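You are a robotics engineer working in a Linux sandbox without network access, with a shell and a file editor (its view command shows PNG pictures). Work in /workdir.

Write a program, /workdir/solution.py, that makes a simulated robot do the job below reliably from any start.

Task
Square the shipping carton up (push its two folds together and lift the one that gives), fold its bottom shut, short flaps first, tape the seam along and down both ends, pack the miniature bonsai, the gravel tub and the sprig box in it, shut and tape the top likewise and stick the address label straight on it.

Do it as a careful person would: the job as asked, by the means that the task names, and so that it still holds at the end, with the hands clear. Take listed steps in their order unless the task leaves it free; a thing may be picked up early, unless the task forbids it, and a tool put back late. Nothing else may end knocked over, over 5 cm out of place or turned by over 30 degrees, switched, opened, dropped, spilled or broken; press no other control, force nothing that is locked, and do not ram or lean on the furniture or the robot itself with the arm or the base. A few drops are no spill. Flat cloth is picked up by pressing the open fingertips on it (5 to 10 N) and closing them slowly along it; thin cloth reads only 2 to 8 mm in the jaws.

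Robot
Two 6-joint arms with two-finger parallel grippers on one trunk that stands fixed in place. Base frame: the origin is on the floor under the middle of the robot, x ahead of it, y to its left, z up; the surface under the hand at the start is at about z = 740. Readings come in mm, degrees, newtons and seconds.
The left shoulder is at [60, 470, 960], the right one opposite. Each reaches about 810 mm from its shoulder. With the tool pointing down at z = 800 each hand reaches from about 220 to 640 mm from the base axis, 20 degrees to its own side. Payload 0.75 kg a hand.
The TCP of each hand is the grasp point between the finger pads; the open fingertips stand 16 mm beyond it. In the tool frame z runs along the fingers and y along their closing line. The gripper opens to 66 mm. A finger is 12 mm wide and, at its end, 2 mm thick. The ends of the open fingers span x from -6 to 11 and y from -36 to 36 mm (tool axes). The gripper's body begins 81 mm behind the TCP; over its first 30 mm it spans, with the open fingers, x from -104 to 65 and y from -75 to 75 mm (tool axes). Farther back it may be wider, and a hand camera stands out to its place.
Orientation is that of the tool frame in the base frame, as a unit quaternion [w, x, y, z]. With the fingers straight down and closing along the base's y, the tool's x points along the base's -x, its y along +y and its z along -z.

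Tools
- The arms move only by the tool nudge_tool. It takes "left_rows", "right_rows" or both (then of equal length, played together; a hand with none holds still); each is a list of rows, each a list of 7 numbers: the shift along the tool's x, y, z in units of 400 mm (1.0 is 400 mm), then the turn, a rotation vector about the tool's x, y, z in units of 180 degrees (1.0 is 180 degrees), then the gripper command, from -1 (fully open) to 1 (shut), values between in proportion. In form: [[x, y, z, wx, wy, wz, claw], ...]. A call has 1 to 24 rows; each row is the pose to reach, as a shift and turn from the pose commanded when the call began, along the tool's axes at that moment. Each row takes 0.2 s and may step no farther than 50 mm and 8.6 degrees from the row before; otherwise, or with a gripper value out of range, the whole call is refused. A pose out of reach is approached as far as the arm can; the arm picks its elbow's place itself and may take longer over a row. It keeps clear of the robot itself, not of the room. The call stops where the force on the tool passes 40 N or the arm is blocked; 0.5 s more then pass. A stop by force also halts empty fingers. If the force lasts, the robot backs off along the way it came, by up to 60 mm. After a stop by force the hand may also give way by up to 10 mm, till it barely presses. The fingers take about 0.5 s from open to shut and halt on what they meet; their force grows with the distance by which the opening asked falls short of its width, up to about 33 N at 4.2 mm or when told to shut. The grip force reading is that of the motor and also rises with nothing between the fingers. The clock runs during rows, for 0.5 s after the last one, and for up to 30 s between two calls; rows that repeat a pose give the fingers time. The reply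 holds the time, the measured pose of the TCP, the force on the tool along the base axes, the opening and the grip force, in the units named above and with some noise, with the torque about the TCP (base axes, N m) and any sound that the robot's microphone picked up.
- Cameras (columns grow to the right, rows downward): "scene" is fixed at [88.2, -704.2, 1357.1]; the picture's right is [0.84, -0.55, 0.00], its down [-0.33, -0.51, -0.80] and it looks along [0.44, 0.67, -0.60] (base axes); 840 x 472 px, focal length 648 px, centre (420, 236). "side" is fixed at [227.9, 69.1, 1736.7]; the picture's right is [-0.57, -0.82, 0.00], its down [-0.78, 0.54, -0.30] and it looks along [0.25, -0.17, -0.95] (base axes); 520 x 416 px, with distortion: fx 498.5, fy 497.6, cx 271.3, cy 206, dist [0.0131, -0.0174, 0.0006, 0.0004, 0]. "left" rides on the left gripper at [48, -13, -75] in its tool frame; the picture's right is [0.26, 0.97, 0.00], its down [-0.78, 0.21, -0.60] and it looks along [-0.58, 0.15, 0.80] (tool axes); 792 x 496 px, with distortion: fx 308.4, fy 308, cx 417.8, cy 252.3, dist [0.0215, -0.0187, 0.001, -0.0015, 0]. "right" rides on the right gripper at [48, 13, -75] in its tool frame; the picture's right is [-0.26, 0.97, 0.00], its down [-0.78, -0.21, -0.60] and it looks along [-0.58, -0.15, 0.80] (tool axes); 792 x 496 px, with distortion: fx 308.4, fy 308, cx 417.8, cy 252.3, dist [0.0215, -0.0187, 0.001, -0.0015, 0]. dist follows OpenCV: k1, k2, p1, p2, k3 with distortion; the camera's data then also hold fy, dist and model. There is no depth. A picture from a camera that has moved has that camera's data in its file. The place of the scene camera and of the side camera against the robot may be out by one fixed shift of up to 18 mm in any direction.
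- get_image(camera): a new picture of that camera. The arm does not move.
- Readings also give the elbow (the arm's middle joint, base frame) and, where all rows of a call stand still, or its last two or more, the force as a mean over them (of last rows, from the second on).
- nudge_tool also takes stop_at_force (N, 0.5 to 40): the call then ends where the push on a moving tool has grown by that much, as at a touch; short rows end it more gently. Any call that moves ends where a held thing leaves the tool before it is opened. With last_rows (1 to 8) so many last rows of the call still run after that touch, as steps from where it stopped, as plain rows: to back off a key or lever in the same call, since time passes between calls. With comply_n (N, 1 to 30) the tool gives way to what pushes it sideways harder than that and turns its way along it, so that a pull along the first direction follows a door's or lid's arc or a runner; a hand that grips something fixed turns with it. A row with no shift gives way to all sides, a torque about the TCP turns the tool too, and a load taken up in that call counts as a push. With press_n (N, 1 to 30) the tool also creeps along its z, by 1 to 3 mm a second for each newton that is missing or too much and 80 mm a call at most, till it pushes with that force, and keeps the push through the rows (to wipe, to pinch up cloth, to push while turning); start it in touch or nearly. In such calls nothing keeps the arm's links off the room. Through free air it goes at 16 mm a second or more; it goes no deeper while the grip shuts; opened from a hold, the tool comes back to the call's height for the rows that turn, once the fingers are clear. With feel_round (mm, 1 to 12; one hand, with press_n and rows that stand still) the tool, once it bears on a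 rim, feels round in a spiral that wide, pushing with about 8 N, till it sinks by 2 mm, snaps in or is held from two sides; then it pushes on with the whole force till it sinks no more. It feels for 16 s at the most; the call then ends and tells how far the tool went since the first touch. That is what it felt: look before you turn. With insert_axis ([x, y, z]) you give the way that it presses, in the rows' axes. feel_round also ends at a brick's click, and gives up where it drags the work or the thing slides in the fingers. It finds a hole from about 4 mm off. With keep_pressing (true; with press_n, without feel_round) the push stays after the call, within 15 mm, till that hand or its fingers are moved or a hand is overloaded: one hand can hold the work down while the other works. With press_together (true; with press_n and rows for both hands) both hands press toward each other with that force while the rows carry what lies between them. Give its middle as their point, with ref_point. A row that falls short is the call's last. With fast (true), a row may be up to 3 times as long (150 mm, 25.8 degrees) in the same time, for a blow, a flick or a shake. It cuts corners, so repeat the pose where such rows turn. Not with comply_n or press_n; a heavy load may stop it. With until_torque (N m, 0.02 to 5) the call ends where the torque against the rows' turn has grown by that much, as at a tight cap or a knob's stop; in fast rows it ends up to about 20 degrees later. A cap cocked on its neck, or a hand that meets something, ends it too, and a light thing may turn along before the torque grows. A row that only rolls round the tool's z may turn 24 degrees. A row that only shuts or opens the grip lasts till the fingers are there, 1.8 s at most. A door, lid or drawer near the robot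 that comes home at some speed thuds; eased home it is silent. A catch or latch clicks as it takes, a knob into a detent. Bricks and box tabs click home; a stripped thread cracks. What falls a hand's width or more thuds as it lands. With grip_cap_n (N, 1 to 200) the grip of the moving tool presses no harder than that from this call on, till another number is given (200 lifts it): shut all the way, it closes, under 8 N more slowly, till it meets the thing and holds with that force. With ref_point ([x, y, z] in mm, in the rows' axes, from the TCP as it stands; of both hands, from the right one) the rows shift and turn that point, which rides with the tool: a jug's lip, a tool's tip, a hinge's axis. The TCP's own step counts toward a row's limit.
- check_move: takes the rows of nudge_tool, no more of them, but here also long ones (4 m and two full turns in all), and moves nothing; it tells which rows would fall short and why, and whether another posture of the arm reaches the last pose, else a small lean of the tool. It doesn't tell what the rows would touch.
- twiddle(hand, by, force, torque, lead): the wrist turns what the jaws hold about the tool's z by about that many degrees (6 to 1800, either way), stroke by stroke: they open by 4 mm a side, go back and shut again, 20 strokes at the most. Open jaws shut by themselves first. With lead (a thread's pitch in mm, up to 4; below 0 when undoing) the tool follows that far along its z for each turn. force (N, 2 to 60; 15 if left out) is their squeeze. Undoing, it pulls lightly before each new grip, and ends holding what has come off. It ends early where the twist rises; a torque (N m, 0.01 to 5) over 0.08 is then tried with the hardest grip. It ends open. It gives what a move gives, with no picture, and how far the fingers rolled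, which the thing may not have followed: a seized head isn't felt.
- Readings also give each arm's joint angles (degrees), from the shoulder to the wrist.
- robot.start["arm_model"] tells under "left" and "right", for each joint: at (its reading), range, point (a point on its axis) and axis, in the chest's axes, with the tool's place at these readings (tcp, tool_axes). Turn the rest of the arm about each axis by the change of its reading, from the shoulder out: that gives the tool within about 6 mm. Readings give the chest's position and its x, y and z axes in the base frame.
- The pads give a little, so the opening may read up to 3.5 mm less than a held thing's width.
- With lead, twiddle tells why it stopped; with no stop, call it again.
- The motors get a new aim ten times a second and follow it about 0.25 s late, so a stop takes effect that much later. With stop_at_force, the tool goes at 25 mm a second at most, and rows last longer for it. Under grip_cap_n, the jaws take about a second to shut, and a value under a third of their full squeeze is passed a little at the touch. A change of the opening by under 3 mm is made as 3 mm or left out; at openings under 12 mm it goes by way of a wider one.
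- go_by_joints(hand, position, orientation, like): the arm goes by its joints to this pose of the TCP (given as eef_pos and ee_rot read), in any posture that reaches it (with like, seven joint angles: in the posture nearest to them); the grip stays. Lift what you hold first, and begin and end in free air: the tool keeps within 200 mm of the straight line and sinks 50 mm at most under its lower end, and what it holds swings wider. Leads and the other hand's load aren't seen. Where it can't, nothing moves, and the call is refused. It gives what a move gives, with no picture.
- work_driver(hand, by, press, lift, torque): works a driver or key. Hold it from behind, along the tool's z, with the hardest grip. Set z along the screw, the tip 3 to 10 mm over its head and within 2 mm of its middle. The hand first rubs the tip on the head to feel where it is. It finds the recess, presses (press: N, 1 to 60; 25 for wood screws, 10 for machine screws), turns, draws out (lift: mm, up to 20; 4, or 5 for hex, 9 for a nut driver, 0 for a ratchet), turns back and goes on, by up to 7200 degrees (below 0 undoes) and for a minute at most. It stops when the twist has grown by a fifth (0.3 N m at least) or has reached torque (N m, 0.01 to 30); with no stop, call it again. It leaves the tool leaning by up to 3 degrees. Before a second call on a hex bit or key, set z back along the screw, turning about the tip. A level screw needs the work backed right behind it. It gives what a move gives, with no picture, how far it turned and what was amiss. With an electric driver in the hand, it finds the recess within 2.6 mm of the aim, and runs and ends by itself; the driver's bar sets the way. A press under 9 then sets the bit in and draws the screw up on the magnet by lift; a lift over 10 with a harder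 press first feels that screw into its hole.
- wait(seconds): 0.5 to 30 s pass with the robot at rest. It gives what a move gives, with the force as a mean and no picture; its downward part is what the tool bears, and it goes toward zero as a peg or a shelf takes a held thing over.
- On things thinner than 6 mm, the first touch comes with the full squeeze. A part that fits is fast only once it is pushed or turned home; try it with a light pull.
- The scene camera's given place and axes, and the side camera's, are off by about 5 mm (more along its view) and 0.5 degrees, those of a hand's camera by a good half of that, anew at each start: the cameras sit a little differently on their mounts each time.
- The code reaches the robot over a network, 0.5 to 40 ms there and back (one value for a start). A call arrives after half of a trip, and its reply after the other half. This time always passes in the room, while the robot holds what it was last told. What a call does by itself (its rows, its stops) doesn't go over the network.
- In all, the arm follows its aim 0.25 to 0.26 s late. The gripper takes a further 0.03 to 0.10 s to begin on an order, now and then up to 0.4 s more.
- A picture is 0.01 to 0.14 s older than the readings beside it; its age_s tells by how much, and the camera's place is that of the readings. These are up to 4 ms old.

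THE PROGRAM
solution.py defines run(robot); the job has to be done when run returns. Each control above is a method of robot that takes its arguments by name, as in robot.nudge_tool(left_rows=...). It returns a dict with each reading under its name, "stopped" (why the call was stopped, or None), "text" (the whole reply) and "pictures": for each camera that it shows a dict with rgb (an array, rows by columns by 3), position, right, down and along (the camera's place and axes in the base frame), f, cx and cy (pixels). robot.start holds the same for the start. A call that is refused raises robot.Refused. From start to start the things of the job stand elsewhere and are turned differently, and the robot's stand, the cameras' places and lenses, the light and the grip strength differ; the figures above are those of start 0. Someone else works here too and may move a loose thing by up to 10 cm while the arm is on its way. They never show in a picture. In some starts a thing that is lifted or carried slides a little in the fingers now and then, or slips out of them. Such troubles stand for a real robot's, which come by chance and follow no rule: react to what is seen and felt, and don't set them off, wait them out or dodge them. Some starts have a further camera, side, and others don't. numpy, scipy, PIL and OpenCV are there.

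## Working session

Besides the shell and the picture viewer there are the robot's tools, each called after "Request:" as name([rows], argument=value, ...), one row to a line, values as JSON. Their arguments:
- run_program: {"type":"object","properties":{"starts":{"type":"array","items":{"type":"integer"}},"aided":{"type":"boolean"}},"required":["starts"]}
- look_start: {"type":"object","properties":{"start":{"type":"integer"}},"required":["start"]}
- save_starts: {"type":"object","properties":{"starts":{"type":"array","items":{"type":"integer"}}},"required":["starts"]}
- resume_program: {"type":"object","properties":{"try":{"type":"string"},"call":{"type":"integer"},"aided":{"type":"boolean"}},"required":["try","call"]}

Start 0 reads:
t: 0.0
left_eef_pos: [358.5, 214.0, 1015.0]
left_ee_rot: [-0.008, 0.001, 1.0, 0.007]
left_force: [0.7, 0.4, -0.6]
left_torque: [0.01, 0.0, -0.02]
left_opening: 65.9
left_grasp_force: 0.0
left_joint angles: [40.5, 7.7, 0.0, 88.8, 0.0, 84.6, 40.4]
left_elbow: [135.8, 404.9, 1249.1]
right_eef_pos: [321.2, -148.0, 1047.7]
right_ee_rot: [-0.006, -0.002, 1.0, -0.007]
right_force: [0.4, 0.1, -0.1]
right_torque: [0.0, -0.05, 0.02]
right_opening: 65.9
right_grasp_force: 0.1
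right_joint angles: [50.9, 11.5, 0.0, 77.4, 0.1, 92.1, 50.6]
right_elbow: [135.0, -378.1, 1242.0]
chest position: [-0.1, 0.2, 960.1]
chest axes: [[1.0, 0.0, 0.0], [0.0, 1.0, 0.0], [0.0, 0.0, 1.0]]
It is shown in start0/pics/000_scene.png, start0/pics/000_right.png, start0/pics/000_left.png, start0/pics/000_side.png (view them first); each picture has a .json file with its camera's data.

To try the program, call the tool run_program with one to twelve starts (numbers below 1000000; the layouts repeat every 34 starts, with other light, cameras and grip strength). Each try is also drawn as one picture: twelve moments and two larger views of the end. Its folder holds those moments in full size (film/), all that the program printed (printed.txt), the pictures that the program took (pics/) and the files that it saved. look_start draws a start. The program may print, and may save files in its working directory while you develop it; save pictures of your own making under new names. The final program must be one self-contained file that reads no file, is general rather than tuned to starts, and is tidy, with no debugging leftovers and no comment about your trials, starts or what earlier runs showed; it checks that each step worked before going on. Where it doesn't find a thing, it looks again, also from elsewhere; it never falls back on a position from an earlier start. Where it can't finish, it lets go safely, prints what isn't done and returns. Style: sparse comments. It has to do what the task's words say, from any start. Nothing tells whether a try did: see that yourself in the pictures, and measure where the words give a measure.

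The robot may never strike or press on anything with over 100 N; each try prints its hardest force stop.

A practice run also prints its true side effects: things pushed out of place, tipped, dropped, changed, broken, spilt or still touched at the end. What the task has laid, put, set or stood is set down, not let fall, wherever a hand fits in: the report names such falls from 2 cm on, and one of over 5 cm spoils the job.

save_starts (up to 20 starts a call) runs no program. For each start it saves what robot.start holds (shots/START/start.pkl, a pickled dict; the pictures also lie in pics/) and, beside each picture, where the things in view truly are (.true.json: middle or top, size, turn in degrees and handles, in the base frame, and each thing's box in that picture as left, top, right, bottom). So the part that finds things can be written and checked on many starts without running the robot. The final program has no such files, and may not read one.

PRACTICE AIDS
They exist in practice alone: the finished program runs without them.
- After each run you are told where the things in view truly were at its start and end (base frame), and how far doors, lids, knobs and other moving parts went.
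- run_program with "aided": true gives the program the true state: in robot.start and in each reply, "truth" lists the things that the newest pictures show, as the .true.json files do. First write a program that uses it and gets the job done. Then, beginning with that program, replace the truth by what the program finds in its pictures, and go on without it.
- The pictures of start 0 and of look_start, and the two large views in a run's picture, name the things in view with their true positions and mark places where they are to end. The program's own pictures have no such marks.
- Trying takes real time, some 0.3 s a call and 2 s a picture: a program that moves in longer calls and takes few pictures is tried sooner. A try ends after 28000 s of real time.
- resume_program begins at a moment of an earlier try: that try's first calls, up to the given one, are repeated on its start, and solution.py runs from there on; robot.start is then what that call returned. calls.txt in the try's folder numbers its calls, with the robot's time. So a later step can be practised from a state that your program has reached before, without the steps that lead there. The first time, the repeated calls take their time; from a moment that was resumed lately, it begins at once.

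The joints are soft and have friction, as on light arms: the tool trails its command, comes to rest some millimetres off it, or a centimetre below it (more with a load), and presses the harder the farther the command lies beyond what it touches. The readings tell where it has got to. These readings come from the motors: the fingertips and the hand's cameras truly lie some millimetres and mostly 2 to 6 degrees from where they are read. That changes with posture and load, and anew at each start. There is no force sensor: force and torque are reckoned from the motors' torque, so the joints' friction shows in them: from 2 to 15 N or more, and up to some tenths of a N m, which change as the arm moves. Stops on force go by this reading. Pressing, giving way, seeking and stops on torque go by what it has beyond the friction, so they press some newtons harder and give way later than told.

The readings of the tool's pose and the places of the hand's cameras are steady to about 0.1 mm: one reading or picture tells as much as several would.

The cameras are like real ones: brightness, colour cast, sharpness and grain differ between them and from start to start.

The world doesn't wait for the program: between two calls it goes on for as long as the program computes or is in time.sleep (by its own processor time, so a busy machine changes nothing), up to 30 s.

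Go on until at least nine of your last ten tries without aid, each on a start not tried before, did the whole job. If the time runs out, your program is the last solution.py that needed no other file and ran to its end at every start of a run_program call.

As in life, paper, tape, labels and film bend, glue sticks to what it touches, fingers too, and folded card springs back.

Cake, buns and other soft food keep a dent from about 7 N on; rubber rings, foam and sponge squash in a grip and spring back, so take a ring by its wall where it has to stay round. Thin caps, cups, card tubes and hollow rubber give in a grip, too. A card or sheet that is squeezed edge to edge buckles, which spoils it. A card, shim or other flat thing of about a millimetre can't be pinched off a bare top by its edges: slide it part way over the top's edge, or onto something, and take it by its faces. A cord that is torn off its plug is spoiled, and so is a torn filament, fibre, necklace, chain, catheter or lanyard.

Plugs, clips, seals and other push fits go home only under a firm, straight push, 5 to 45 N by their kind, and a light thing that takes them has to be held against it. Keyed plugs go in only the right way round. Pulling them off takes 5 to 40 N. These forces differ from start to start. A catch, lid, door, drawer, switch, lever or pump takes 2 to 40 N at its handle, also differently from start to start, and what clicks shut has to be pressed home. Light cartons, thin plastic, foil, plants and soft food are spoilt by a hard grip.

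```bash
cd /workdir; ls -laR . | head -50; for f in start0/pics/*.json; do echo $f; cat $f; echo; done; nproc; free -g; python3 -V; pip list 2>/dev/null
```

```text
.:
total 16
drwxr-xr-x  4 agent agent 4096 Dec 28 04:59 .
drwxr-xr-x 22 root  root  4096 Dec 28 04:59 ..
drwxr-xr-x  2 agent agent 4096 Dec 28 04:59 pics
drwxr-xr-x  3 agent agent 4096 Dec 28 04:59 start0

./pics:
total 8
drwxr-xr-x 2 agent agent 4096 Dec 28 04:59 .
drwxr-xr-x 4 agent agent 4096 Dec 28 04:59 ..

./start0:
total 12
drwxr-xr-x 3 agent agent 4096 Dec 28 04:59 .
drwxr-xr-x 4 agent agent 4096 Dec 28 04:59 ..
drwxr-xr-x 2 agent agent 4096 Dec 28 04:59 pics

./start0/pics:
total 2156
drwxr-xr-x 2 agent agent   4096 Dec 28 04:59 .
drwxr-xr-x 3 agent agent   4096 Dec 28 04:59 ..
-rw-r--r-- 1 agent agent    274 Jan  1  1970 000_left.json
-rw-r--r-- 1 agent agent 596561 Jan  1  1970 000_left.png
-rw-r--r-- 1 agent agent    274 Jan  1  1970 000_right.json
-rw-r--r-- 1 agent agent 561811 Jan  1  1970 000_right.png
-rw-r--r-- 1 agent agent    192 Jan  1  1970 000_scene.json
-rw-r--r-- 1 agent agent 652799 Jan  1  1970 000_scene.png
-rw-r--r-- 1 agent agent    274 Jan  1  1970 000_side.json
-rw-r--r-- 1 agent agent 363973 Jan  1  1970 000_side.png
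start0/pics/000_left.json
{"position": [311.5, 200.3, 1089.6], "right": [-0.2548, 0.9668, 0.0182], "down": [0.7864, 0.1962, 0.5857], "along": [0.5626, 0.1636, -0.8104], "f": 308.4, "cx": 417.8, "cy": 252.3, "fy": 308.0, "dist": [0.0215, -0.0187, 0.001, -0.0015, 0], "model": "radial", "age_s": 0.042}
start0/pics/000_right.json
{"position": [273.7, -134.4, 1124.1], "right": [0.2505, 0.968, -0.0154], "down": [0.785, -0.1937, 0.5885], "along": [0.5666, -0.1595, -0.8084], "f": 308.4, "cx": 417.8, "cy": 252.3, "fy": 308.0, "dist": [0.0215, -0.0187, 0.001, -0.0015, 0], "model": "radial", "age_s": 0.04}
start0/pics/000_scene.json
{"position": [88.2, -704.2, 1357.1], "right": [0.8352, -0.55, 0.0], "down": [-0.3326, -0.5051, -0.7964], "along": [0.438, 0.6652, -0.6047], "f": 648.4, "cx": 420.0, "cy": 236.0, "age_s": 0.05}
start0/pics/000_side.json
{"position": [227.9, 69.1, 1736.7], "right": [-0.5714, -0.8207, 0.0], "down": [-0.7824, 0.5447, -0.3019], "along": [0.2478, -0.1725, -0.9533], "f": 498.5, "cx": 271.3, "cy": 206.0, "fy": 497.6, "dist": [0.0131, -0.0174, 0.0006, 0.0004, 0], "model": "radial", "age_s": 0.027}
2
               total        used        free      shared  buff/cache   available
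Mem:               3           0           3           0           0           3
Swap:              0           0           0
Python 3.13.15
```

View /workdir/start0/pics/000_scene.png

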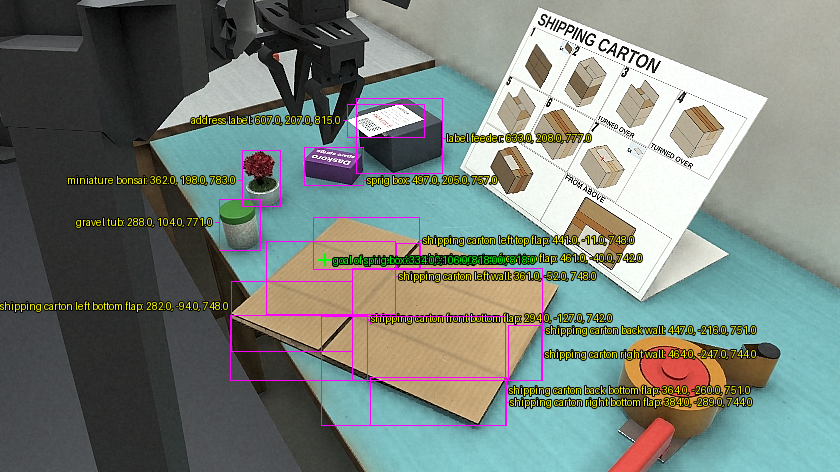

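View /workdir/start0/pics/000_right.png

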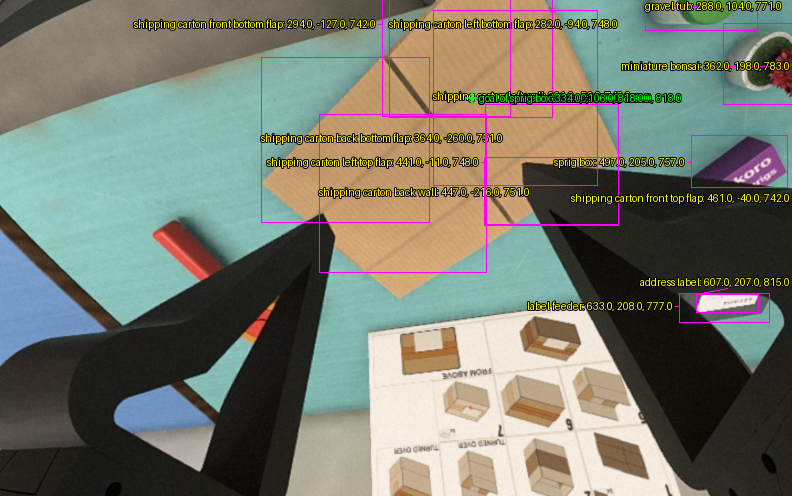

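View /workdir/start0/pics/000_left.png

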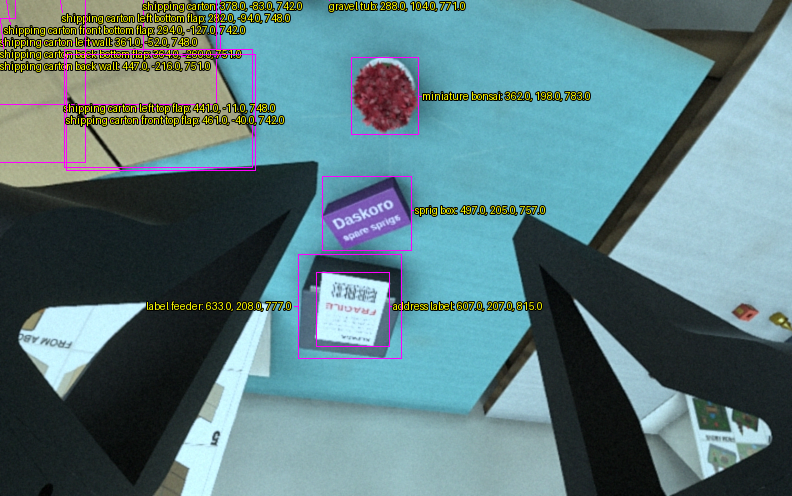

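View /workdir/start0/pics/000_side.png

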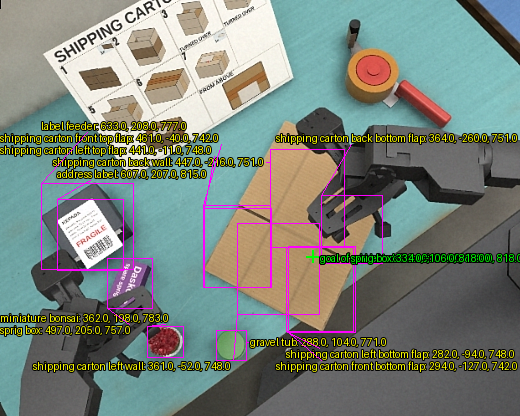

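Request:
save_starts(starts=[0,1,2,3,4,5,6,7,8,9,10,11,12,13,14,15,16,17,18,19])

```text
shots/0: start.pkl, pics/000_scene.true.json, pics/000_right.true.json, pics/000_left.true.json, pics/000_side.true.json
shots/1: start.pkl, pics/000_scene.true.json, pics/000_right.true.json, pics/000_left.true.json, pics/000_side.true.json
shots/2: start.pkl, pics/000_scene.true.json, pics/000_right.true.json, pics/000_left.true.json, pics/000_side.true.json
shots/3: start.pkl, pics/000_scene.true.json, pics/000_right.true.json, pics/000_left.true.json, pics/000_side.true.json
shots/4: start.pkl, pics/000_scene.true.json, pics/000_right.true.json, pics/000_left.true.json, pics/000_side.true.json
shots/5: start.pkl, pics/000_scene.true.json, pics/000_right.true.json, pics/000_left.true.json, pics/000_side.true.json
shots/6: start.pkl, pics/000_scene.true.json, pics/000_right.true.json, pics/000_left.true.json, pics/000_side.true.json
shots/7: start.pkl, pics/000_scene.true.json, pics/000_right.true.json, pics/000_left.true.json, pics/000_side.true.json
shots/8: start.pkl, pics/000_scene.true.json, pics/000_right.true.json, pics/000_left.true.json, pics/000_side.true.json
shots/9: start.pkl, pics/000_scene.true.json, pics/000_right.true.json, pics/000_left.true.json, pics/000_side.true.json
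shots/10: start.pkl, pics/000_scene.true.json, pics/000_right.true.json, pics/000_left.true.json, pics/000_side.true.json
shots/11: start.pkl, pics/000_scene.true.json, pics/000_right.true.json, pics/000_left.true.json, pics/000_side.true.json
shots/12: start.pkl, pics/000_scene.true.json, pics/000_right.true.json, pics/000_left.true.json, pics/000_side.true.json
shots/13: start.pkl, pics/000_scene.true.json, pics/000_right.true.json, pics/000_left.true.json, pics/000_side.true.json
shots/14: start.pkl, pics/000_scene.true.json, pics/000_right.true.json, pics/000_left.true.json, pics/000_side.true.json
shots/15: start.pkl, pics/000_scene.true.json, pics/000_right.true.json, pics/000_left.true.json, pics/000_side.true.json
shots/16: start.pkl, pics/000_scene.true.json, pics/000_right.true.json, pics/000_left.true.json, pics/000_side.true.json
shots/17: start.pkl, pics/000_scene.true.json, pics/000_right.true.json, pics/000_left.true.json, pics/000_side.true.json
shots/18: start.pkl, pics/000_scene.true.json, pics/000_right.true.json, pics/000_left.true.json, pics/000_side.true.json
shots/19: start.pkl, pics/000_scene.true.json, pics/000_right.true.json, pics/000_left.true.json, pics/000_side.true.json
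```

Request:
save_starts(starts=[20,21,22,23,24,25,26,27,28,29,30,31,32,33,34,35,36,37,38,39])

```text
shots/20: start.pkl, pics/000_scene.true.json, pics/000_right.true.json, pics/000_left.true.json, pics/000_side.true.json
shots/21: start.pkl, pics/000_scene.true.json, pics/000_right.true.json, pics/000_left.true.json, pics/000_side.true.json
shots/22: start.pkl, pics/000_scene.true.json, pics/000_right.true.json, pics/000_left.true.json, pics/000_side.true.json
shots/23: start.pkl, pics/000_scene.true.json, pics/000_right.true.json, pics/000_left.true.json, pics/000_side.true.json
shots/24: start.pkl, pics/000_scene.true.json, pics/000_right.true.json, pics/000_left.true.json, pics/000_side.true.json
shots/25: start.pkl, pics/000_scene.true.json, pics/000_right.true.json, pics/000_left.true.json, pics/000_side.true.json
shots/26: start.pkl, pics/000_scene.true.json, pics/000_right.true.json, pics/000_left.true.json, pics/000_side.true.json
shots/27: start.pkl, pics/000_scene.true.json, pics/000_right.true.json, pics/000_left.true.json, pics/000_side.true.json
shots/28: start.pkl, pics/000_scene.true.json, pics/000_right.true.json, pics/000_left.true.json, pics/000_side.true.json
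shots/29: start.pkl, pics/000_scene.true.json, pics/000_right.true.json, pics/000_left.true.json, pics/000_side.true.json
shots/30: start.pkl, pics/000_scene.true.json, pics/000_right.true.json, pics/000_left.true.json, pics/000_side.true.json
shots/31: start.pkl, pics/000_scene.true.json, pics/000_right.true.json, pics/000_left.true.json, pics/000_side.true.json
shots/32: start.pkl, pics/000_scene.true.json, pics/000_right.true.json, pics/000_left.true.json, pics/000_side.true.json
shots/33: start.pkl, pics/000_scene.true.json, pics/000_right.true.json, pics/000_left.true.json, pics/000_side.true.json
shots/34: start.pkl, pics/000_scene.true.json, pics/000_right.true.json, pics/000_left.true.json, pics/000_side.true.json
shots/35: start.pkl, pics/000_scene.true.json, pics/000_right.true.json, pics/000_left.true.json, pics/000_side.true.json
shots/36: start.pkl, pics/000_scene.true.json, pics/000_right.true.json, pics/000_left.true.json, pics/000_side.true.json
shots/37: start.pkl, pics/000_scene.true.json, pics/000_right.true.json, pics/000_left.true.json, pics/000_side.true.json
shots/38: start.pkl, pics/000_scene.true.json, pics/000_right.true.json, pics/000_left.true.json, pics/000_side.true.json
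shots/39: start.pkl, pics/000_scene.true.json, pics/000_right.true.json, pics/000_left.true.json, pics/000_side.true.json
```

```bash
cd /workdir; ls shots/0 shots/0/pics; for c in scene side right left; do echo == $c; python3 -c "
import json
d=json.load(open('shots/0/pics/000_$c.true.json'))
if isinstance(d,dict):
  for k,v in d.items():
    if isinstance(v,list):
      for x in v: print(k,x)
    else: print(k,v)
else:
  for x in d: print(x)
"; done; python3 -c "
import pickle
d=pickle.load(open('shots/0/start.pkl','rb'))
for k,v in d.items():
  if k!='pictures': print(k,':',v)
print({k:list(v) for k,v in d['pictures'].items()})
"; python3 -c "
import numpy,scipy,cv2,PIL;print(numpy.__version__,scipy.__version__,cv2.__version__,PIL.__version__)"; python3 -c "import mujoco" ; python3 -c "import matplotlib"
```

```text
shots/0:
pics
start.pkl

shots/0/pics:
000_left.json
000_left.png
000_left.true.json
000_right.json
000_right.png
000_right.true.json
000_scene.json
000_scene.png
000_scene.true.json
000_side.json
000_side.png
000_side.true.json
== scene
time_s 0.0
things {'name': 'shipping carton', 'centre': [378.0, -83.0, 742.0], 'size': [220.0, 111.0, 4.0], 'yaw': -62.0, 'tilt': 0, 'foot_top_z': [740.0, 743.0]}
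things {'name': 'miniature bonsai', 'centre': [362.0, 198.0, 783.0], 'size': [54.0, 54.0, 86.0], 'yaw': 145.0, 'tilt': 0, 'foot_top_z': [740.0, 826.0], 'box': [242, 150, 280, 206]}
things {'name': 'shipping carton inside', 'top': [334.0, -106.0, 818.0], 'size': [208.0, 138.0], 'yaw': -62.0}
things {'name': 'gravel tub', 'centre': [288.0, 104.0, 771.0], 'size': [52.0, 52.0, 62.0], 'yaw': -175.0, 'tilt': 0, 'foot_top_z': [740.0, 802.0], 'box': [219, 199, 260, 250]}
things {'name': 'sprig box', 'centre': [497.0, 205.0, 757.0], 'size': [90.0, 50.0, 35.0], 'yaw': 128.0, 'tilt': 0, 'foot_top_z': [740.0, 775.0], 'box': [304, 147, 363, 185]}
things {'name': 'address label', 'centre': [607.0, 207.0, 815.0], 'size': [76.0, 114.0, 0.0], 'yaw': -89.0, 'tilt': 0, 'foot_top_z': [814.0, 816.0], 'box': [347, 104, 424, 137]}
things {'name': 'shipping carton left bottom flap', 'centre': [282.0, -94.0, 748.0], 'handles': [[266.0, -129.0, 749.0]], 'moves': 'turns', 'axis': [0.46, -0.88, 0.03], 'pivot': [315.0, -76.0, 748.0], 'now': 0.0, 'shut_open': [90.0, 0.0], 'box': [231, 281, 352, 351]}
things {'name': 'shipping carton front bottom flap', 'centre': [294.0, -127.0, 742.0], 'handles': [[252.0, -109.0, 742.0]], 'moves': 'turns', 'axis': [-0.46, 0.89, 0.0], 'pivot': [328.0, -109.0, 742.0], 'now': 0.0, 'shut_open': [90.0, 0.0], 'box': [230, 315, 367, 380]}
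things {'name': 'shipping carton left wall', 'centre': [361.0, -52.0, 748.0], 'moves': 'turns', 'axis': [-0.89, -0.46, 0.0], 'pivot': [396.0, -119.0, 749.0], 'now': 2.0, 'shut_open': [90.0, 0.0], 'box': [266, 241, 395, 314]}
things {'name': 'shipping carton back bottom flap', 'centre': [364.0, -260.0, 751.0], 'handles': [[354.0, -305.0, 751.0]], 'moves': 'turns', 'axis': [0.46, -0.89, 0.0], 'pivot': [398.0, -242.0, 751.0], 'now': 0.0, 'shut_open': [90.0, 0.0], 'box': [321, 316, 505, 425]}
things {'name': 'shipping carton back wall', 'centre': [447.0, -216.0, 751.0], 'moves': 'turns', 'axis': [-0.89, -0.46, 0.0], 'pivot': [498.0, -314.0, 749.0], 'now': 178.0, 'shut_open': [90.0, 0.0], 'box': [352, 268, 542, 380]}
things {'name': 'shipping carton right bottom flap', 'centre': [384.0, -289.0, 744.0], 'handles': [[346.0, -282.0, 744.0]], 'moves': 'turns', 'axis': [-0.46, 0.88, -0.03], 'pivot': [418.0, -271.0, 744.0], 'now': -0.0, 'shut_open': [90.0, 0.0], 'box': [370, 377, 506, 425]}
things {'name': 'shipping carton right wall', 'centre': [464.0, -247.0, 744.0], 'moves': 'turns', 'axis': [-0.89, -0.46, 0.0], 'pivot': [429.0, -181.0, 743.0], 'now': 2.0, 'shut_open': [90.0, 0.0], 'box': [508, 325, 541, 380]}
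things {'name': 'shipping carton left top flap', 'centre': [441.0, -11.0, 748.0], 'handles': [[467.0, 3.0, 748.0]], 'moves': 'turns', 'axis': [-0.46, 0.88, -0.03], 'pivot': [407.0, -28.0, 748.0], 'now': 0.0, 'shut_open': [90.0, 0.0], 'box': [313, 217, 419, 269]}
things {'name': 'shipping carton front top flap', 'centre': [461.0, -40.0, 742.0], 'handles': [[487.0, -26.0, 742.0]], 'moves': 'turns', 'axis': [0.46, -0.89, 0.0], 'pivot': [427.0, -58.0, 742.0], 'now': 0.0, 'shut_open': [90.0, 0.0], 'box': [396, 243, 420, 268]}
things {'name': 'label feeder', 'centre': [633.0, 208.0, 777.0], 'size': [120.0, 118.0, 75.0], 'yaw': -89.0, 'tilt': 0, 'foot_top_z': [740.0, 815.0], 'box': [356, 98, 442, 173]}
== side
time_s 0.0
things {'name': 'shipping carton', 'centre': [378.0, -83.0, 742.0], 'size': [220.0, 111.0, 4.0], 'yaw': -62.0, 'tilt': 0, 'foot_top_z': [740.0, 743.0]}
things {'name': 'miniature bonsai', 'centre': [362.0, 198.0, 783.0], 'size': [54.0, 54.0, 86.0], 'yaw': 145.0, 'tilt': 0, 'foot_top_z': [740.0, 826.0], 'box': [147, 326, 183, 357]}
things {'name': 'shipping carton inside', 'top': [334.0, -106.0, 818.0], 'size': [208.0, 138.0], 'yaw': -62.0}
things {'name': 'gravel tub', 'centre': [288.0, 104.0, 771.0], 'size': [52.0, 52.0, 62.0], 'yaw': -175.0, 'tilt': 0, 'foot_top_z': [740.0, 802.0], 'box': [216, 330, 246, 360]}
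things {'name': 'sprig box', 'centre': [497.0, 205.0, 757.0], 'size': [90.0, 50.0, 35.0], 'yaw': 128.0, 'tilt': 0, 'foot_top_z': [740.0, 775.0], 'box': [107, 258, 152, 308]}
things {'name': 'address label', 'centre': [607.0, 207.0, 815.0], 'size': [76.0, 114.0, 0.0], 'yaw': -89.0, 'tilt': 0, 'foot_top_z': [814.0, 816.0], 'box': [57, 199, 123, 270]}
things {'name': 'shipping carton left bottom flap', 'centre': [282.0, -94.0, 748.0], 'handles': [[266.0, -129.0, 749.0]], 'moves': 'turns', 'axis': [0.46, -0.88, 0.03], 'pivot': [315.0, -76.0, 748.0], 'now': 0.0, 'shut_open': [90.0, 0.0], 'box': [286, 247, 353, 331]}
things {'name': 'shipping carton front bottom flap', 'centre': [294.0, -127.0, 742.0], 'handles': [[252.0, -109.0, 742.0]], 'moves': 'turns', 'axis': [-0.46, 0.89, 0.0], 'pivot': [328.0, -109.0, 742.0], 'now': 0.0, 'shut_open': [90.0, 0.0], 'box': [288, 246, 355, 332]}
things {'name': 'shipping carton left wall', 'centre': [361.0, -52.0, 748.0], 'moves': 'turns', 'axis': [-0.89, -0.46, 0.0], 'pivot': [396.0, -119.0, 749.0], 'now': 2.0, 'shut_open': [90.0, 0.0], 'box': [237, 223, 319, 314]}
things {'name': 'shipping carton back bottom flap', 'centre': [364.0, -260.0, 751.0], 'handles': [[354.0, -305.0, 751.0]], 'moves': 'turns', 'axis': [0.46, -0.89, 0.0], 'pivot': [398.0, -242.0, 751.0], 'now': 0.0, 'shut_open': [90.0, 0.0], 'box': [321, 195, 382, 263]}
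things {'name': 'shipping carton back wall', 'centre': [447.0, -216.0, 751.0], 'moves': 'turns', 'axis': [-0.89, -0.46, 0.0], 'pivot': [498.0, -314.0, 749.0], 'now': 178.0, 'shut_open': [90.0, 0.0], 'box': [270, 149, 344, 247]}
things {'name': 'shipping carton right bottom flap', 'centre': [384.0, -289.0, 744.0], 'handles': [[346.0, -282.0, 744.0]], 'moves': 'turns', 'axis': [-0.46, 0.88, -0.03], 'pivot': [418.0, -271.0, 744.0], 'now': -0.0, 'shut_open': [90.0, 0.0]}
things {'name': 'shipping carton right wall', 'centre': [464.0, -247.0, 744.0], 'moves': 'turns', 'axis': [-0.89, -0.46, 0.0], 'pivot': [429.0, -181.0, 743.0], 'now': 2.0, 'shut_open': [90.0, 0.0]}
things {'name': 'shipping carton left top flap', 'centre': [441.0, -11.0, 748.0], 'handles': [[467.0, 3.0, 748.0]], 'moves': 'turns', 'axis': [-0.46, 0.88, -0.03], 'pivot': [407.0, -28.0, 748.0], 'now': 0.0, 'shut_open': [90.0, 0.0], 'box': [204, 208, 271, 287]}
things {'name': 'shipping carton front top flap', 'centre': [461.0, -40.0, 742.0], 'handles': [[487.0, -26.0, 742.0]], 'moves': 'turns', 'axis': [0.46, -0.89, 0.0], 'pivot': [427.0, -58.0, 742.0], 'now': 0.0, 'shut_open': [90.0, 0.0], 'box': [203, 205, 270, 287]}
things {'name': 'label feeder', 'centre': [633.0, 208.0, 777.0], 'size': [120.0, 118.0, 75.0], 'yaw': -89.0, 'tilt': 0, 'foot_top_z': [740.0, 815.0], 'box': [41, 183, 133, 269]}
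== right
time_s 0.0
things {'name': 'shipping carton', 'centre': [378.0, -83.0, 742.0], 'size': [220.0, 111.0, 4.0], 'yaw': -62.0, 'tilt': 0, 'foot_top_z': [740.0, 743.0]}
things {'name': 'miniature bonsai', 'centre': [362.0, 198.0, 783.0], 'size': [54.0, 54.0, 86.0], 'yaw': 145.0, 'tilt': 0, 'foot_top_z': [740.0, 826.0], 'box': [723, 23, 844, 104]}
things {'name': 'shipping carton inside', 'top': [334.0, -106.0, 818.0], 'size': [208.0, 138.0], 'yaw': -62.0}
things {'name': 'gravel tub', 'centre': [288.0, 104.0, 771.0], 'size': [52.0, 52.0, 62.0], 'yaw': -175.0, 'tilt': 0, 'foot_top_z': [740.0, 802.0], 'box': [645, -60, 757, 30]}
things {'name': 'sprig box', 'centre': [497.0, 205.0, 757.0], 'size': [90.0, 50.0, 35.0], 'yaw': 128.0, 'tilt': 0, 'foot_top_z': [740.0, 775.0], 'box': [691, 135, 787, 187]}
things {'name': 'address label', 'centre': [607.0, 207.0, 815.0], 'size': [76.0, 114.0, 0.0], 'yaw': -89.0, 'tilt': 0, 'foot_top_z': [814.0, 816.0], 'box': [696, 294, 758, 312]}
things {'name': 'shipping carton left bottom flap', 'centre': [282.0, -94.0, 748.0], 'handles': [[266.0, -129.0, 749.0]], 'moves': 'turns', 'axis': [0.46, -0.88, 0.03], 'pivot': [315.0, -76.0, 748.0], 'now': 0.0, 'shut_open': [90.0, 0.0], 'box': [389, -70, 552, 117]}
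things {'name': 'shipping carton front bottom flap', 'centre': [294.0, -127.0, 742.0], 'handles': [[252.0, -109.0, 742.0]], 'moves': 'turns', 'axis': [-0.46, 0.89, 0.0], 'pivot': [328.0, -109.0, 742.0], 'now': 0.0, 'shut_open': [90.0, 0.0], 'box': [382, -73, 510, 116]}
things {'name': 'shipping carton left wall', 'centre': [361.0, -52.0, 748.0], 'moves': 'turns', 'axis': [-0.89, -0.46, 0.0], 'pivot': [396.0, -119.0, 749.0], 'now': 2.0, 'shut_open': [90.0, 0.0], 'box': [433, 10, 597, 185]}
things {'name': 'shipping carton back bottom flap', 'centre': [364.0, -260.0, 751.0], 'handles': [[354.0, -305.0, 751.0]], 'moves': 'turns', 'axis': [0.46, -0.89, 0.0], 'pivot': [398.0, -242.0, 751.0], 'now': 0.0, 'shut_open': [90.0, 0.0], 'box': [261, 57, 429, 222]}
things {'name': 'shipping carton back wall', 'centre': [447.0, -216.0, 751.0], 'moves': 'turns', 'axis': [-0.89, -0.46, 0.0], 'pivot': [498.0, -314.0, 749.0], 'now': 178.0, 'shut_open': [90.0, 0.0], 'box': [319, 114, 486, 272]}
things {'name': 'shipping carton right bottom flap', 'centre': [384.0, -289.0, 744.0], 'handles': [[346.0, -282.0, 744.0]], 'moves': 'turns', 'axis': [-0.46, 0.88, -0.03], 'pivot': [418.0, -271.0, 744.0], 'now': -0.0, 'shut_open': [90.0, 0.0]}
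things {'name': 'shipping carton right wall', 'centre': [464.0, -247.0, 744.0], 'moves': 'turns', 'axis': [-0.89, -0.46, 0.0], 'pivot': [429.0, -181.0, 743.0], 'now': 2.0, 'shut_open': [90.0, 0.0]}
things {'name': 'shipping carton left top flap', 'centre': [441.0, -11.0, 748.0], 'handles': [[467.0, 3.0, 748.0]], 'moves': 'turns', 'axis': [-0.46, 0.88, -0.03], 'pivot': [407.0, -28.0, 748.0], 'now': 0.0, 'shut_open': [90.0, 0.0], 'box': [485, 104, 618, 224]}
things {'name': 'shipping carton front top flap', 'centre': [461.0, -40.0, 742.0], 'handles': [[487.0, -26.0, 742.0]], 'moves': 'turns', 'axis': [0.46, -0.89, 0.0], 'pivot': [427.0, -58.0, 742.0], 'now': 0.0, 'shut_open': [90.0, 0.0], 'box': [484, 157, 618, 225]}
things {'name': 'label feeder', 'centre': [633.0, 208.0, 777.0], 'size': [120.0, 118.0, 75.0], 'yaw': -89.0, 'tilt': 0, 'foot_top_z': [740.0, 815.0], 'box': [679, 293, 769, 322]}
== left
time_s 0.0
things {'name': 'shipping carton', 'centre': [378.0, -83.0, 742.0], 'size': [220.0, 111.0, 4.0], 'yaw': -62.0, 'tilt': 0, 'foot_top_z': [740.0, 743.0], 'box': [143, -84, 220, 56]}
things {'name': 'miniature bonsai', 'centre': [362.0, 198.0, 783.0], 'size': [54.0, 54.0, 86.0], 'yaw': 145.0, 'tilt': 0, 'foot_top_z': [740.0, 826.0], 'box': [351, 57, 418, 134]}
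things {'name': 'shipping carton inside', 'top': [334.0, -106.0, 818.0], 'size': [208.0, 138.0], 'yaw': -62.0}
things {'name': 'gravel tub', 'centre': [288.0, 104.0, 771.0], 'size': [52.0, 52.0, 62.0], 'yaw': -175.0, 'tilt': 0, 'foot_top_z': [740.0, 802.0], 'box': [225, -88, 325, -5]}
things {'name': 'sprig box', 'centre': [497.0, 205.0, 757.0], 'size': [90.0, 50.0, 35.0], 'yaw': 128.0, 'tilt': 0, 'foot_top_z': [740.0, 775.0], 'box': [322, 176, 411, 250]}
things {'name': 'address label', 'centre': [607.0, 207.0, 815.0], 'size': [76.0, 114.0, 0.0], 'yaw': -89.0, 'tilt': 0, 'foot_top_z': [814.0, 816.0], 'box': [316, 272, 389, 346]}
things {'name': 'shipping carton left bottom flap', 'centre': [282.0, -94.0, 748.0], 'handles': [[266.0, -129.0, 749.0]], 'moves': 'turns', 'axis': [0.46, -0.88, 0.03], 'pivot': [315.0, -76.0, 748.0], 'now': 0.0, 'shut_open': [90.0, 0.0], 'box': [3, -58, 58, -11]}
things {'name': 'shipping carton front bottom flap', 'centre': [294.0, -127.0, 742.0], 'handles': [[252.0, -109.0, 742.0]], 'moves': 'turns', 'axis': [-0.46, 0.89, 0.0], 'pivot': [328.0, -109.0, 742.0], 'now': 0.0, 'shut_open': [90.0, 0.0], 'box': [4, -31, 17, -12]}
things {'name': 'shipping carton left wall', 'centre': [361.0, -52.0, 748.0], 'moves': 'turns', 'axis': [-0.89, -0.46, 0.0], 'pivot': [396.0, -119.0, 749.0], 'now': 2.0, 'shut_open': [90.0, 0.0], 'box': [-27, -84, 216, 104]}
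things {'name': 'shipping carton back bottom flap', 'centre': [364.0, -260.0, 751.0], 'handles': [[354.0, -305.0, 751.0]], 'moves': 'turns', 'axis': [0.46, -0.89, 0.0], 'pivot': [398.0, -242.0, 751.0], 'now': 0.0, 'shut_open': [90.0, 0.0], 'box': [-8, -28, 15, 18]}
things {'name': 'shipping carton back wall', 'centre': [447.0, -216.0, 751.0], 'moves': 'turns', 'axis': [-0.89, -0.46, 0.0], 'pivot': [498.0, -314.0, 749.0], 'now': 178.0, 'shut_open': [90.0, 0.0], 'box': [-62, -54, 85, 162]}
things {'name': 'shipping carton right bottom flap', 'centre': [384.0, -289.0, 744.0], 'handles': [[346.0, -282.0, 744.0]], 'moves': 'turns', 'axis': [-0.46, 0.88, -0.03], 'pivot': [418.0, -271.0, 744.0], 'now': -0.0, 'shut_open': [90.0, 0.0]}
things {'name': 'shipping carton right wall', 'centre': [464.0, -247.0, 744.0], 'moves': 'turns', 'axis': [-0.89, -0.46, 0.0], 'pivot': [429.0, -181.0, 743.0], 'now': 2.0, 'shut_open': [90.0, 0.0]}
things {'name': 'shipping carton left top flap', 'centre': [441.0, -11.0, 748.0], 'handles': [[467.0, 3.0, 748.0]], 'moves': 'turns', 'axis': [-0.46, 0.88, -0.03], 'pivot': [407.0, -28.0, 748.0], 'now': 0.0, 'shut_open': [90.0, 0.0], 'box': [64, 49, 252, 167]}
things {'name': 'shipping carton front top flap', 'centre': [461.0, -40.0, 742.0], 'handles': [[487.0, -26.0, 742.0]], 'moves': 'turns', 'axis': [0.46, -0.89, 0.0], 'pivot': [427.0, -58.0, 742.0], 'now': 0.0, 'shut_open': [90.0, 0.0], 'box': [66, 54, 255, 170]}
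things {'name': 'label feeder', 'centre': [633.0, 208.0, 777.0], 'size': [120.0, 118.0, 75.0], 'yaw': -89.0, 'tilt': 0, 'foot_top_z': [740.0, 815.0], 'box': [298, 254, 401, 358]}
stopped : None
text : t: 0.0
left_eef_pos: [358.5, 214.0, 1015.0]
left_ee_rot: [-0.008, 0.001, 1.0, 0.007]
left_force: [0.7, 0.4, -0.6]
left_torque: [0.01, 0.0, -0.02]
left_opening: 65.9
left_grasp_force: 0.0
left_joint angles: [40.5, 7.7, 0.0, 88.8, 0.0, 84.6, 40.4]
left_elbow: [135.8, 404.9, 1249.1]
right_eef_pos: [321.2, -148.0, 1047.7]
right_ee_rot: [-0.006, -0.002, 1.0, -0.007]
right_force: [0.4, 0.1, -0.1]
right_torque: [0.0, -0.05, 0.02]
right_opening: 65.9
right_grasp_force: 0.1
right_joint angles: [50.9, 11.5, 0.0, 77.4, 0.1, 92.1, 50.6]
right_elbow: [135.0, -378.1, 1242.0]
chest position: [-0.1, 0.2, 960.1]
chest axes: [[1.0, 0.0, 0.0], [0.0, 1.0, 0.0], [0.0, 0.0, 1.0]]
t : 0.0
left_eef_pos : [358.5, 214.0, 1015.0]
left_ee_rot : [-0.008, 0.001, 1.0, 0.007]
left_force : [0.7, 0.4, -0.6]
left_torque : [0.01, 0.0, -0.02]
left_opening : 65.9
left_grasp_force : 0.0
left_joint angles : [40.5, 7.7, 0.0, 88.8, 0.0, 84.6, 40.4]
left_elbow : [135.8, 404.9, 1249.1]
right_eef_pos : [321.2, -148.0, 1047.7]
right_ee_rot : [-0.006, -0.002, 1.0, -0.007]
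right_force : [0.4, 0.1, -0.1]
right_torque : [0.0, -0.05, 0.02]
right_opening : 65.9
right_grasp_force : 0.1
right_joint angles : [50.9, 11.5, 0.0, 77.4, 0.1, 92.1, 50.6]
right_elbow : [135.0, -378.1, 1242.0]
chest position : [-0.1, 0.2, 960.1]
chest axes : [[1.0, 0.0, 0.0], [0.0, 1.0, 0.0], [0.0, 0.0, 1.0]]
arm_model : {'left': {'at': [40.54, 7.75, 0.0, 88.83, 0.03, 84.64, 40.38], 'range': [[-175.0, 175.0], [-104.0, 70.0], [0.0, 0.0], [2.0, 178.0], [-175.0, 175.0], [-105.0, 126.0], [-175.0, 175.0]], 'point': [[60.0, 470.0, -48.0], [60.0, 470.0, 0.0], [60.0, 470.0, 0.0], [135.6, 405.4, 289.2], [286.6, 276.2, 266.3], [362.0, 211.6, 254.9], [360.3, 213.0, 150.1]], 'axis': [[0.0, 0.0, -1.0], [0.65, 0.7599, 0.0], [0.0, 0.0, 0.0], [0.65, 0.7599, 0.0], [-0.7549, 0.6457, 0.1146], [0.65, 0.76, -0.0005], [0.0164, -0.0134, 0.9998]], 'slides': [False, False, False, False, False, False, False], 'tcp': [358.8, 214.3, 55.2], 'tool_axes': [[-0.9999, 0.0019, 0.0157], [0.0021, 0.9999, 0.0134], [-0.0156, 0.0134, -0.9998]]}, 'right': {'at': [50.91, 11.51, 0.0, 77.43, 0.08, 92.1, 50.62], 'range': [[-175.0, 175.0], [-104.0, 70.0], [0.0, 0.0], [2.0, 178.0], [-175.0, 175.0], [-105.0, 126.0], [-175.0, 175.0]], 'point': [[60.0, -470.0, -48.1], [60.0, -470.0, 0.0], [60.0, -470.0, 0.0], [134.5, -378.2, 282.1], [260.6, -223.0, 285.8], [323.7, -145.4, 287.6], [322.4, -146.8, 182.9]], 'axis': [[0.0, 0.0, 1.0], [-0.7762, 0.6305, 0.0], [0.0, 0.0, 0.0], [-0.7762, 0.6305, 0.0], [0.6304, 0.776, 0.0184], [-0.7762, 0.6305, 0.0013], [-0.0126, -0.0134, -0.9998]], 'slides': [False, False, False, False, False, False, False], 'tcp': [321.2, -148.1, 87.9], 'tool_axes': [[-0.9999, -0.0043, 0.0118], [-0.0044, 0.9999, -0.0133], [-0.0118, -0.0134, -0.9998]]}}
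{'scene': ['position', 'right', 'down', 'along', 'f', 'cx', 'cy', 'age_s', 'rgb'], 'right': ['position', 'right', 'down', 'along', 'f', 'cx', 'cy', 'fy', 'dist', 'model', 'age_s', 'rgb'], 'left': ['position', 'right', 'down', 'along', 'f', 'cx', 'cy', 'fy', 'dist', 'model', 'age_s', 'rgb'], 'side': ['position', 'right', 'down', 'along', 'f', 'cx', 'cy', 'fy', 'dist', 'model', 'age_s', 'rgb']}
2.3.5 1.16.1 4.12.0 12.3.0Traceback (most recent call last):
  File "<string>", line 1, in <module>
    import matplotlib
ModuleNotFoundError: No module named 'matplotlib'
```

```bash
cd /workdir; python3 -c "
import importlib.metadata as m
print(sorted((d.metadata['Name'],d.version) for d in m.distributions()))"; which gcc g++ cc; mkdir -p tmp; cat > tmp/mont.py <<'E'
import sys, cv2, numpy as np
def mont(files, out, cols=3, scale=1.0):
    ims=[cv2.imread(f) for f in files]
    ims=[cv2.resize(i,None,fx=scale,fy=scale,interpolation=cv2.INTER_AREA if scale<1 else cv2.INTER_CUBIC) for i in ims]
    h=max(i.shape[0] for i in ims); w=max(i.shape[1] for i in ims)
    rows=(len(ims)+cols-1)//cols
    M=np.zeros((rows*h,cols*w,3),np.uint8)
    for k,i in enumerate(ims):
        y,x=k//cols*h,k%cols*w
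        M[y:y+i.shape[0],x:x+i.shape[1]]=i
        t='/'.join(files[k].split('/')[-3:])
        cv2.putText(M,t,(x+4,y+14),0,0.45,(0,0,0),3);cv2.putText(M,t,(x+4,y+14),0,0.45,(0,255,255),1)
    cv2.imwrite(out,M)
if __name__=='__main__':
    mont(sys.argv[4:],sys.argv[1],int(sys.argv[2]),float(sys.argv[3]))
E
python3 tmp/mont.py tmp/m1.png 3 0.75 $(for i in $(seq 0 11); do echo shots/$i/pics/000_scene.png; done)
python3 tmp/mont.py tmp/m2.png 3 0.75 $(for i in $(seq 12 23); do echo shots/$i/pics/000_scene.png; done)
python3 tmp/mont.py tmp/m3.png 3 0.75 $(for i in $(seq 24 35); do echo shots/$i/pics/000_scene.png; done)
```

```text
[('PyOpenGL', '3.1.10'), ('absl-py', '2.2.2'), ('etils', '1.12.0'), ('fsspec', '2024.12.0'), ('glfw', '2.10.0'), ('importlib_resources', '6.4.4'), ('mujoco', '3.10.0'), ('numpy', '2.3.5'), ('opencv-python-headless', '4.12.0.88'), ('pillow', '12.3.0'), ('scipy', '1.16.1'), ('typing_extensions', '4.15.0'), ('zipp', '3.21.0')]which: no gcc in (/usr/local/sbin:/usr/local/bin:/usr/sbin:/usr/bin:/sbin:/bin)
which: no g++ in (/usr/local/sbin:/usr/local/bin:/usr/sbin:/usr/bin:/sbin:/bin)
which: no cc in (/usr/local/sbin:/usr/local/bin:/usr/sbin:/usr/bin:/sbin:/bin)
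```

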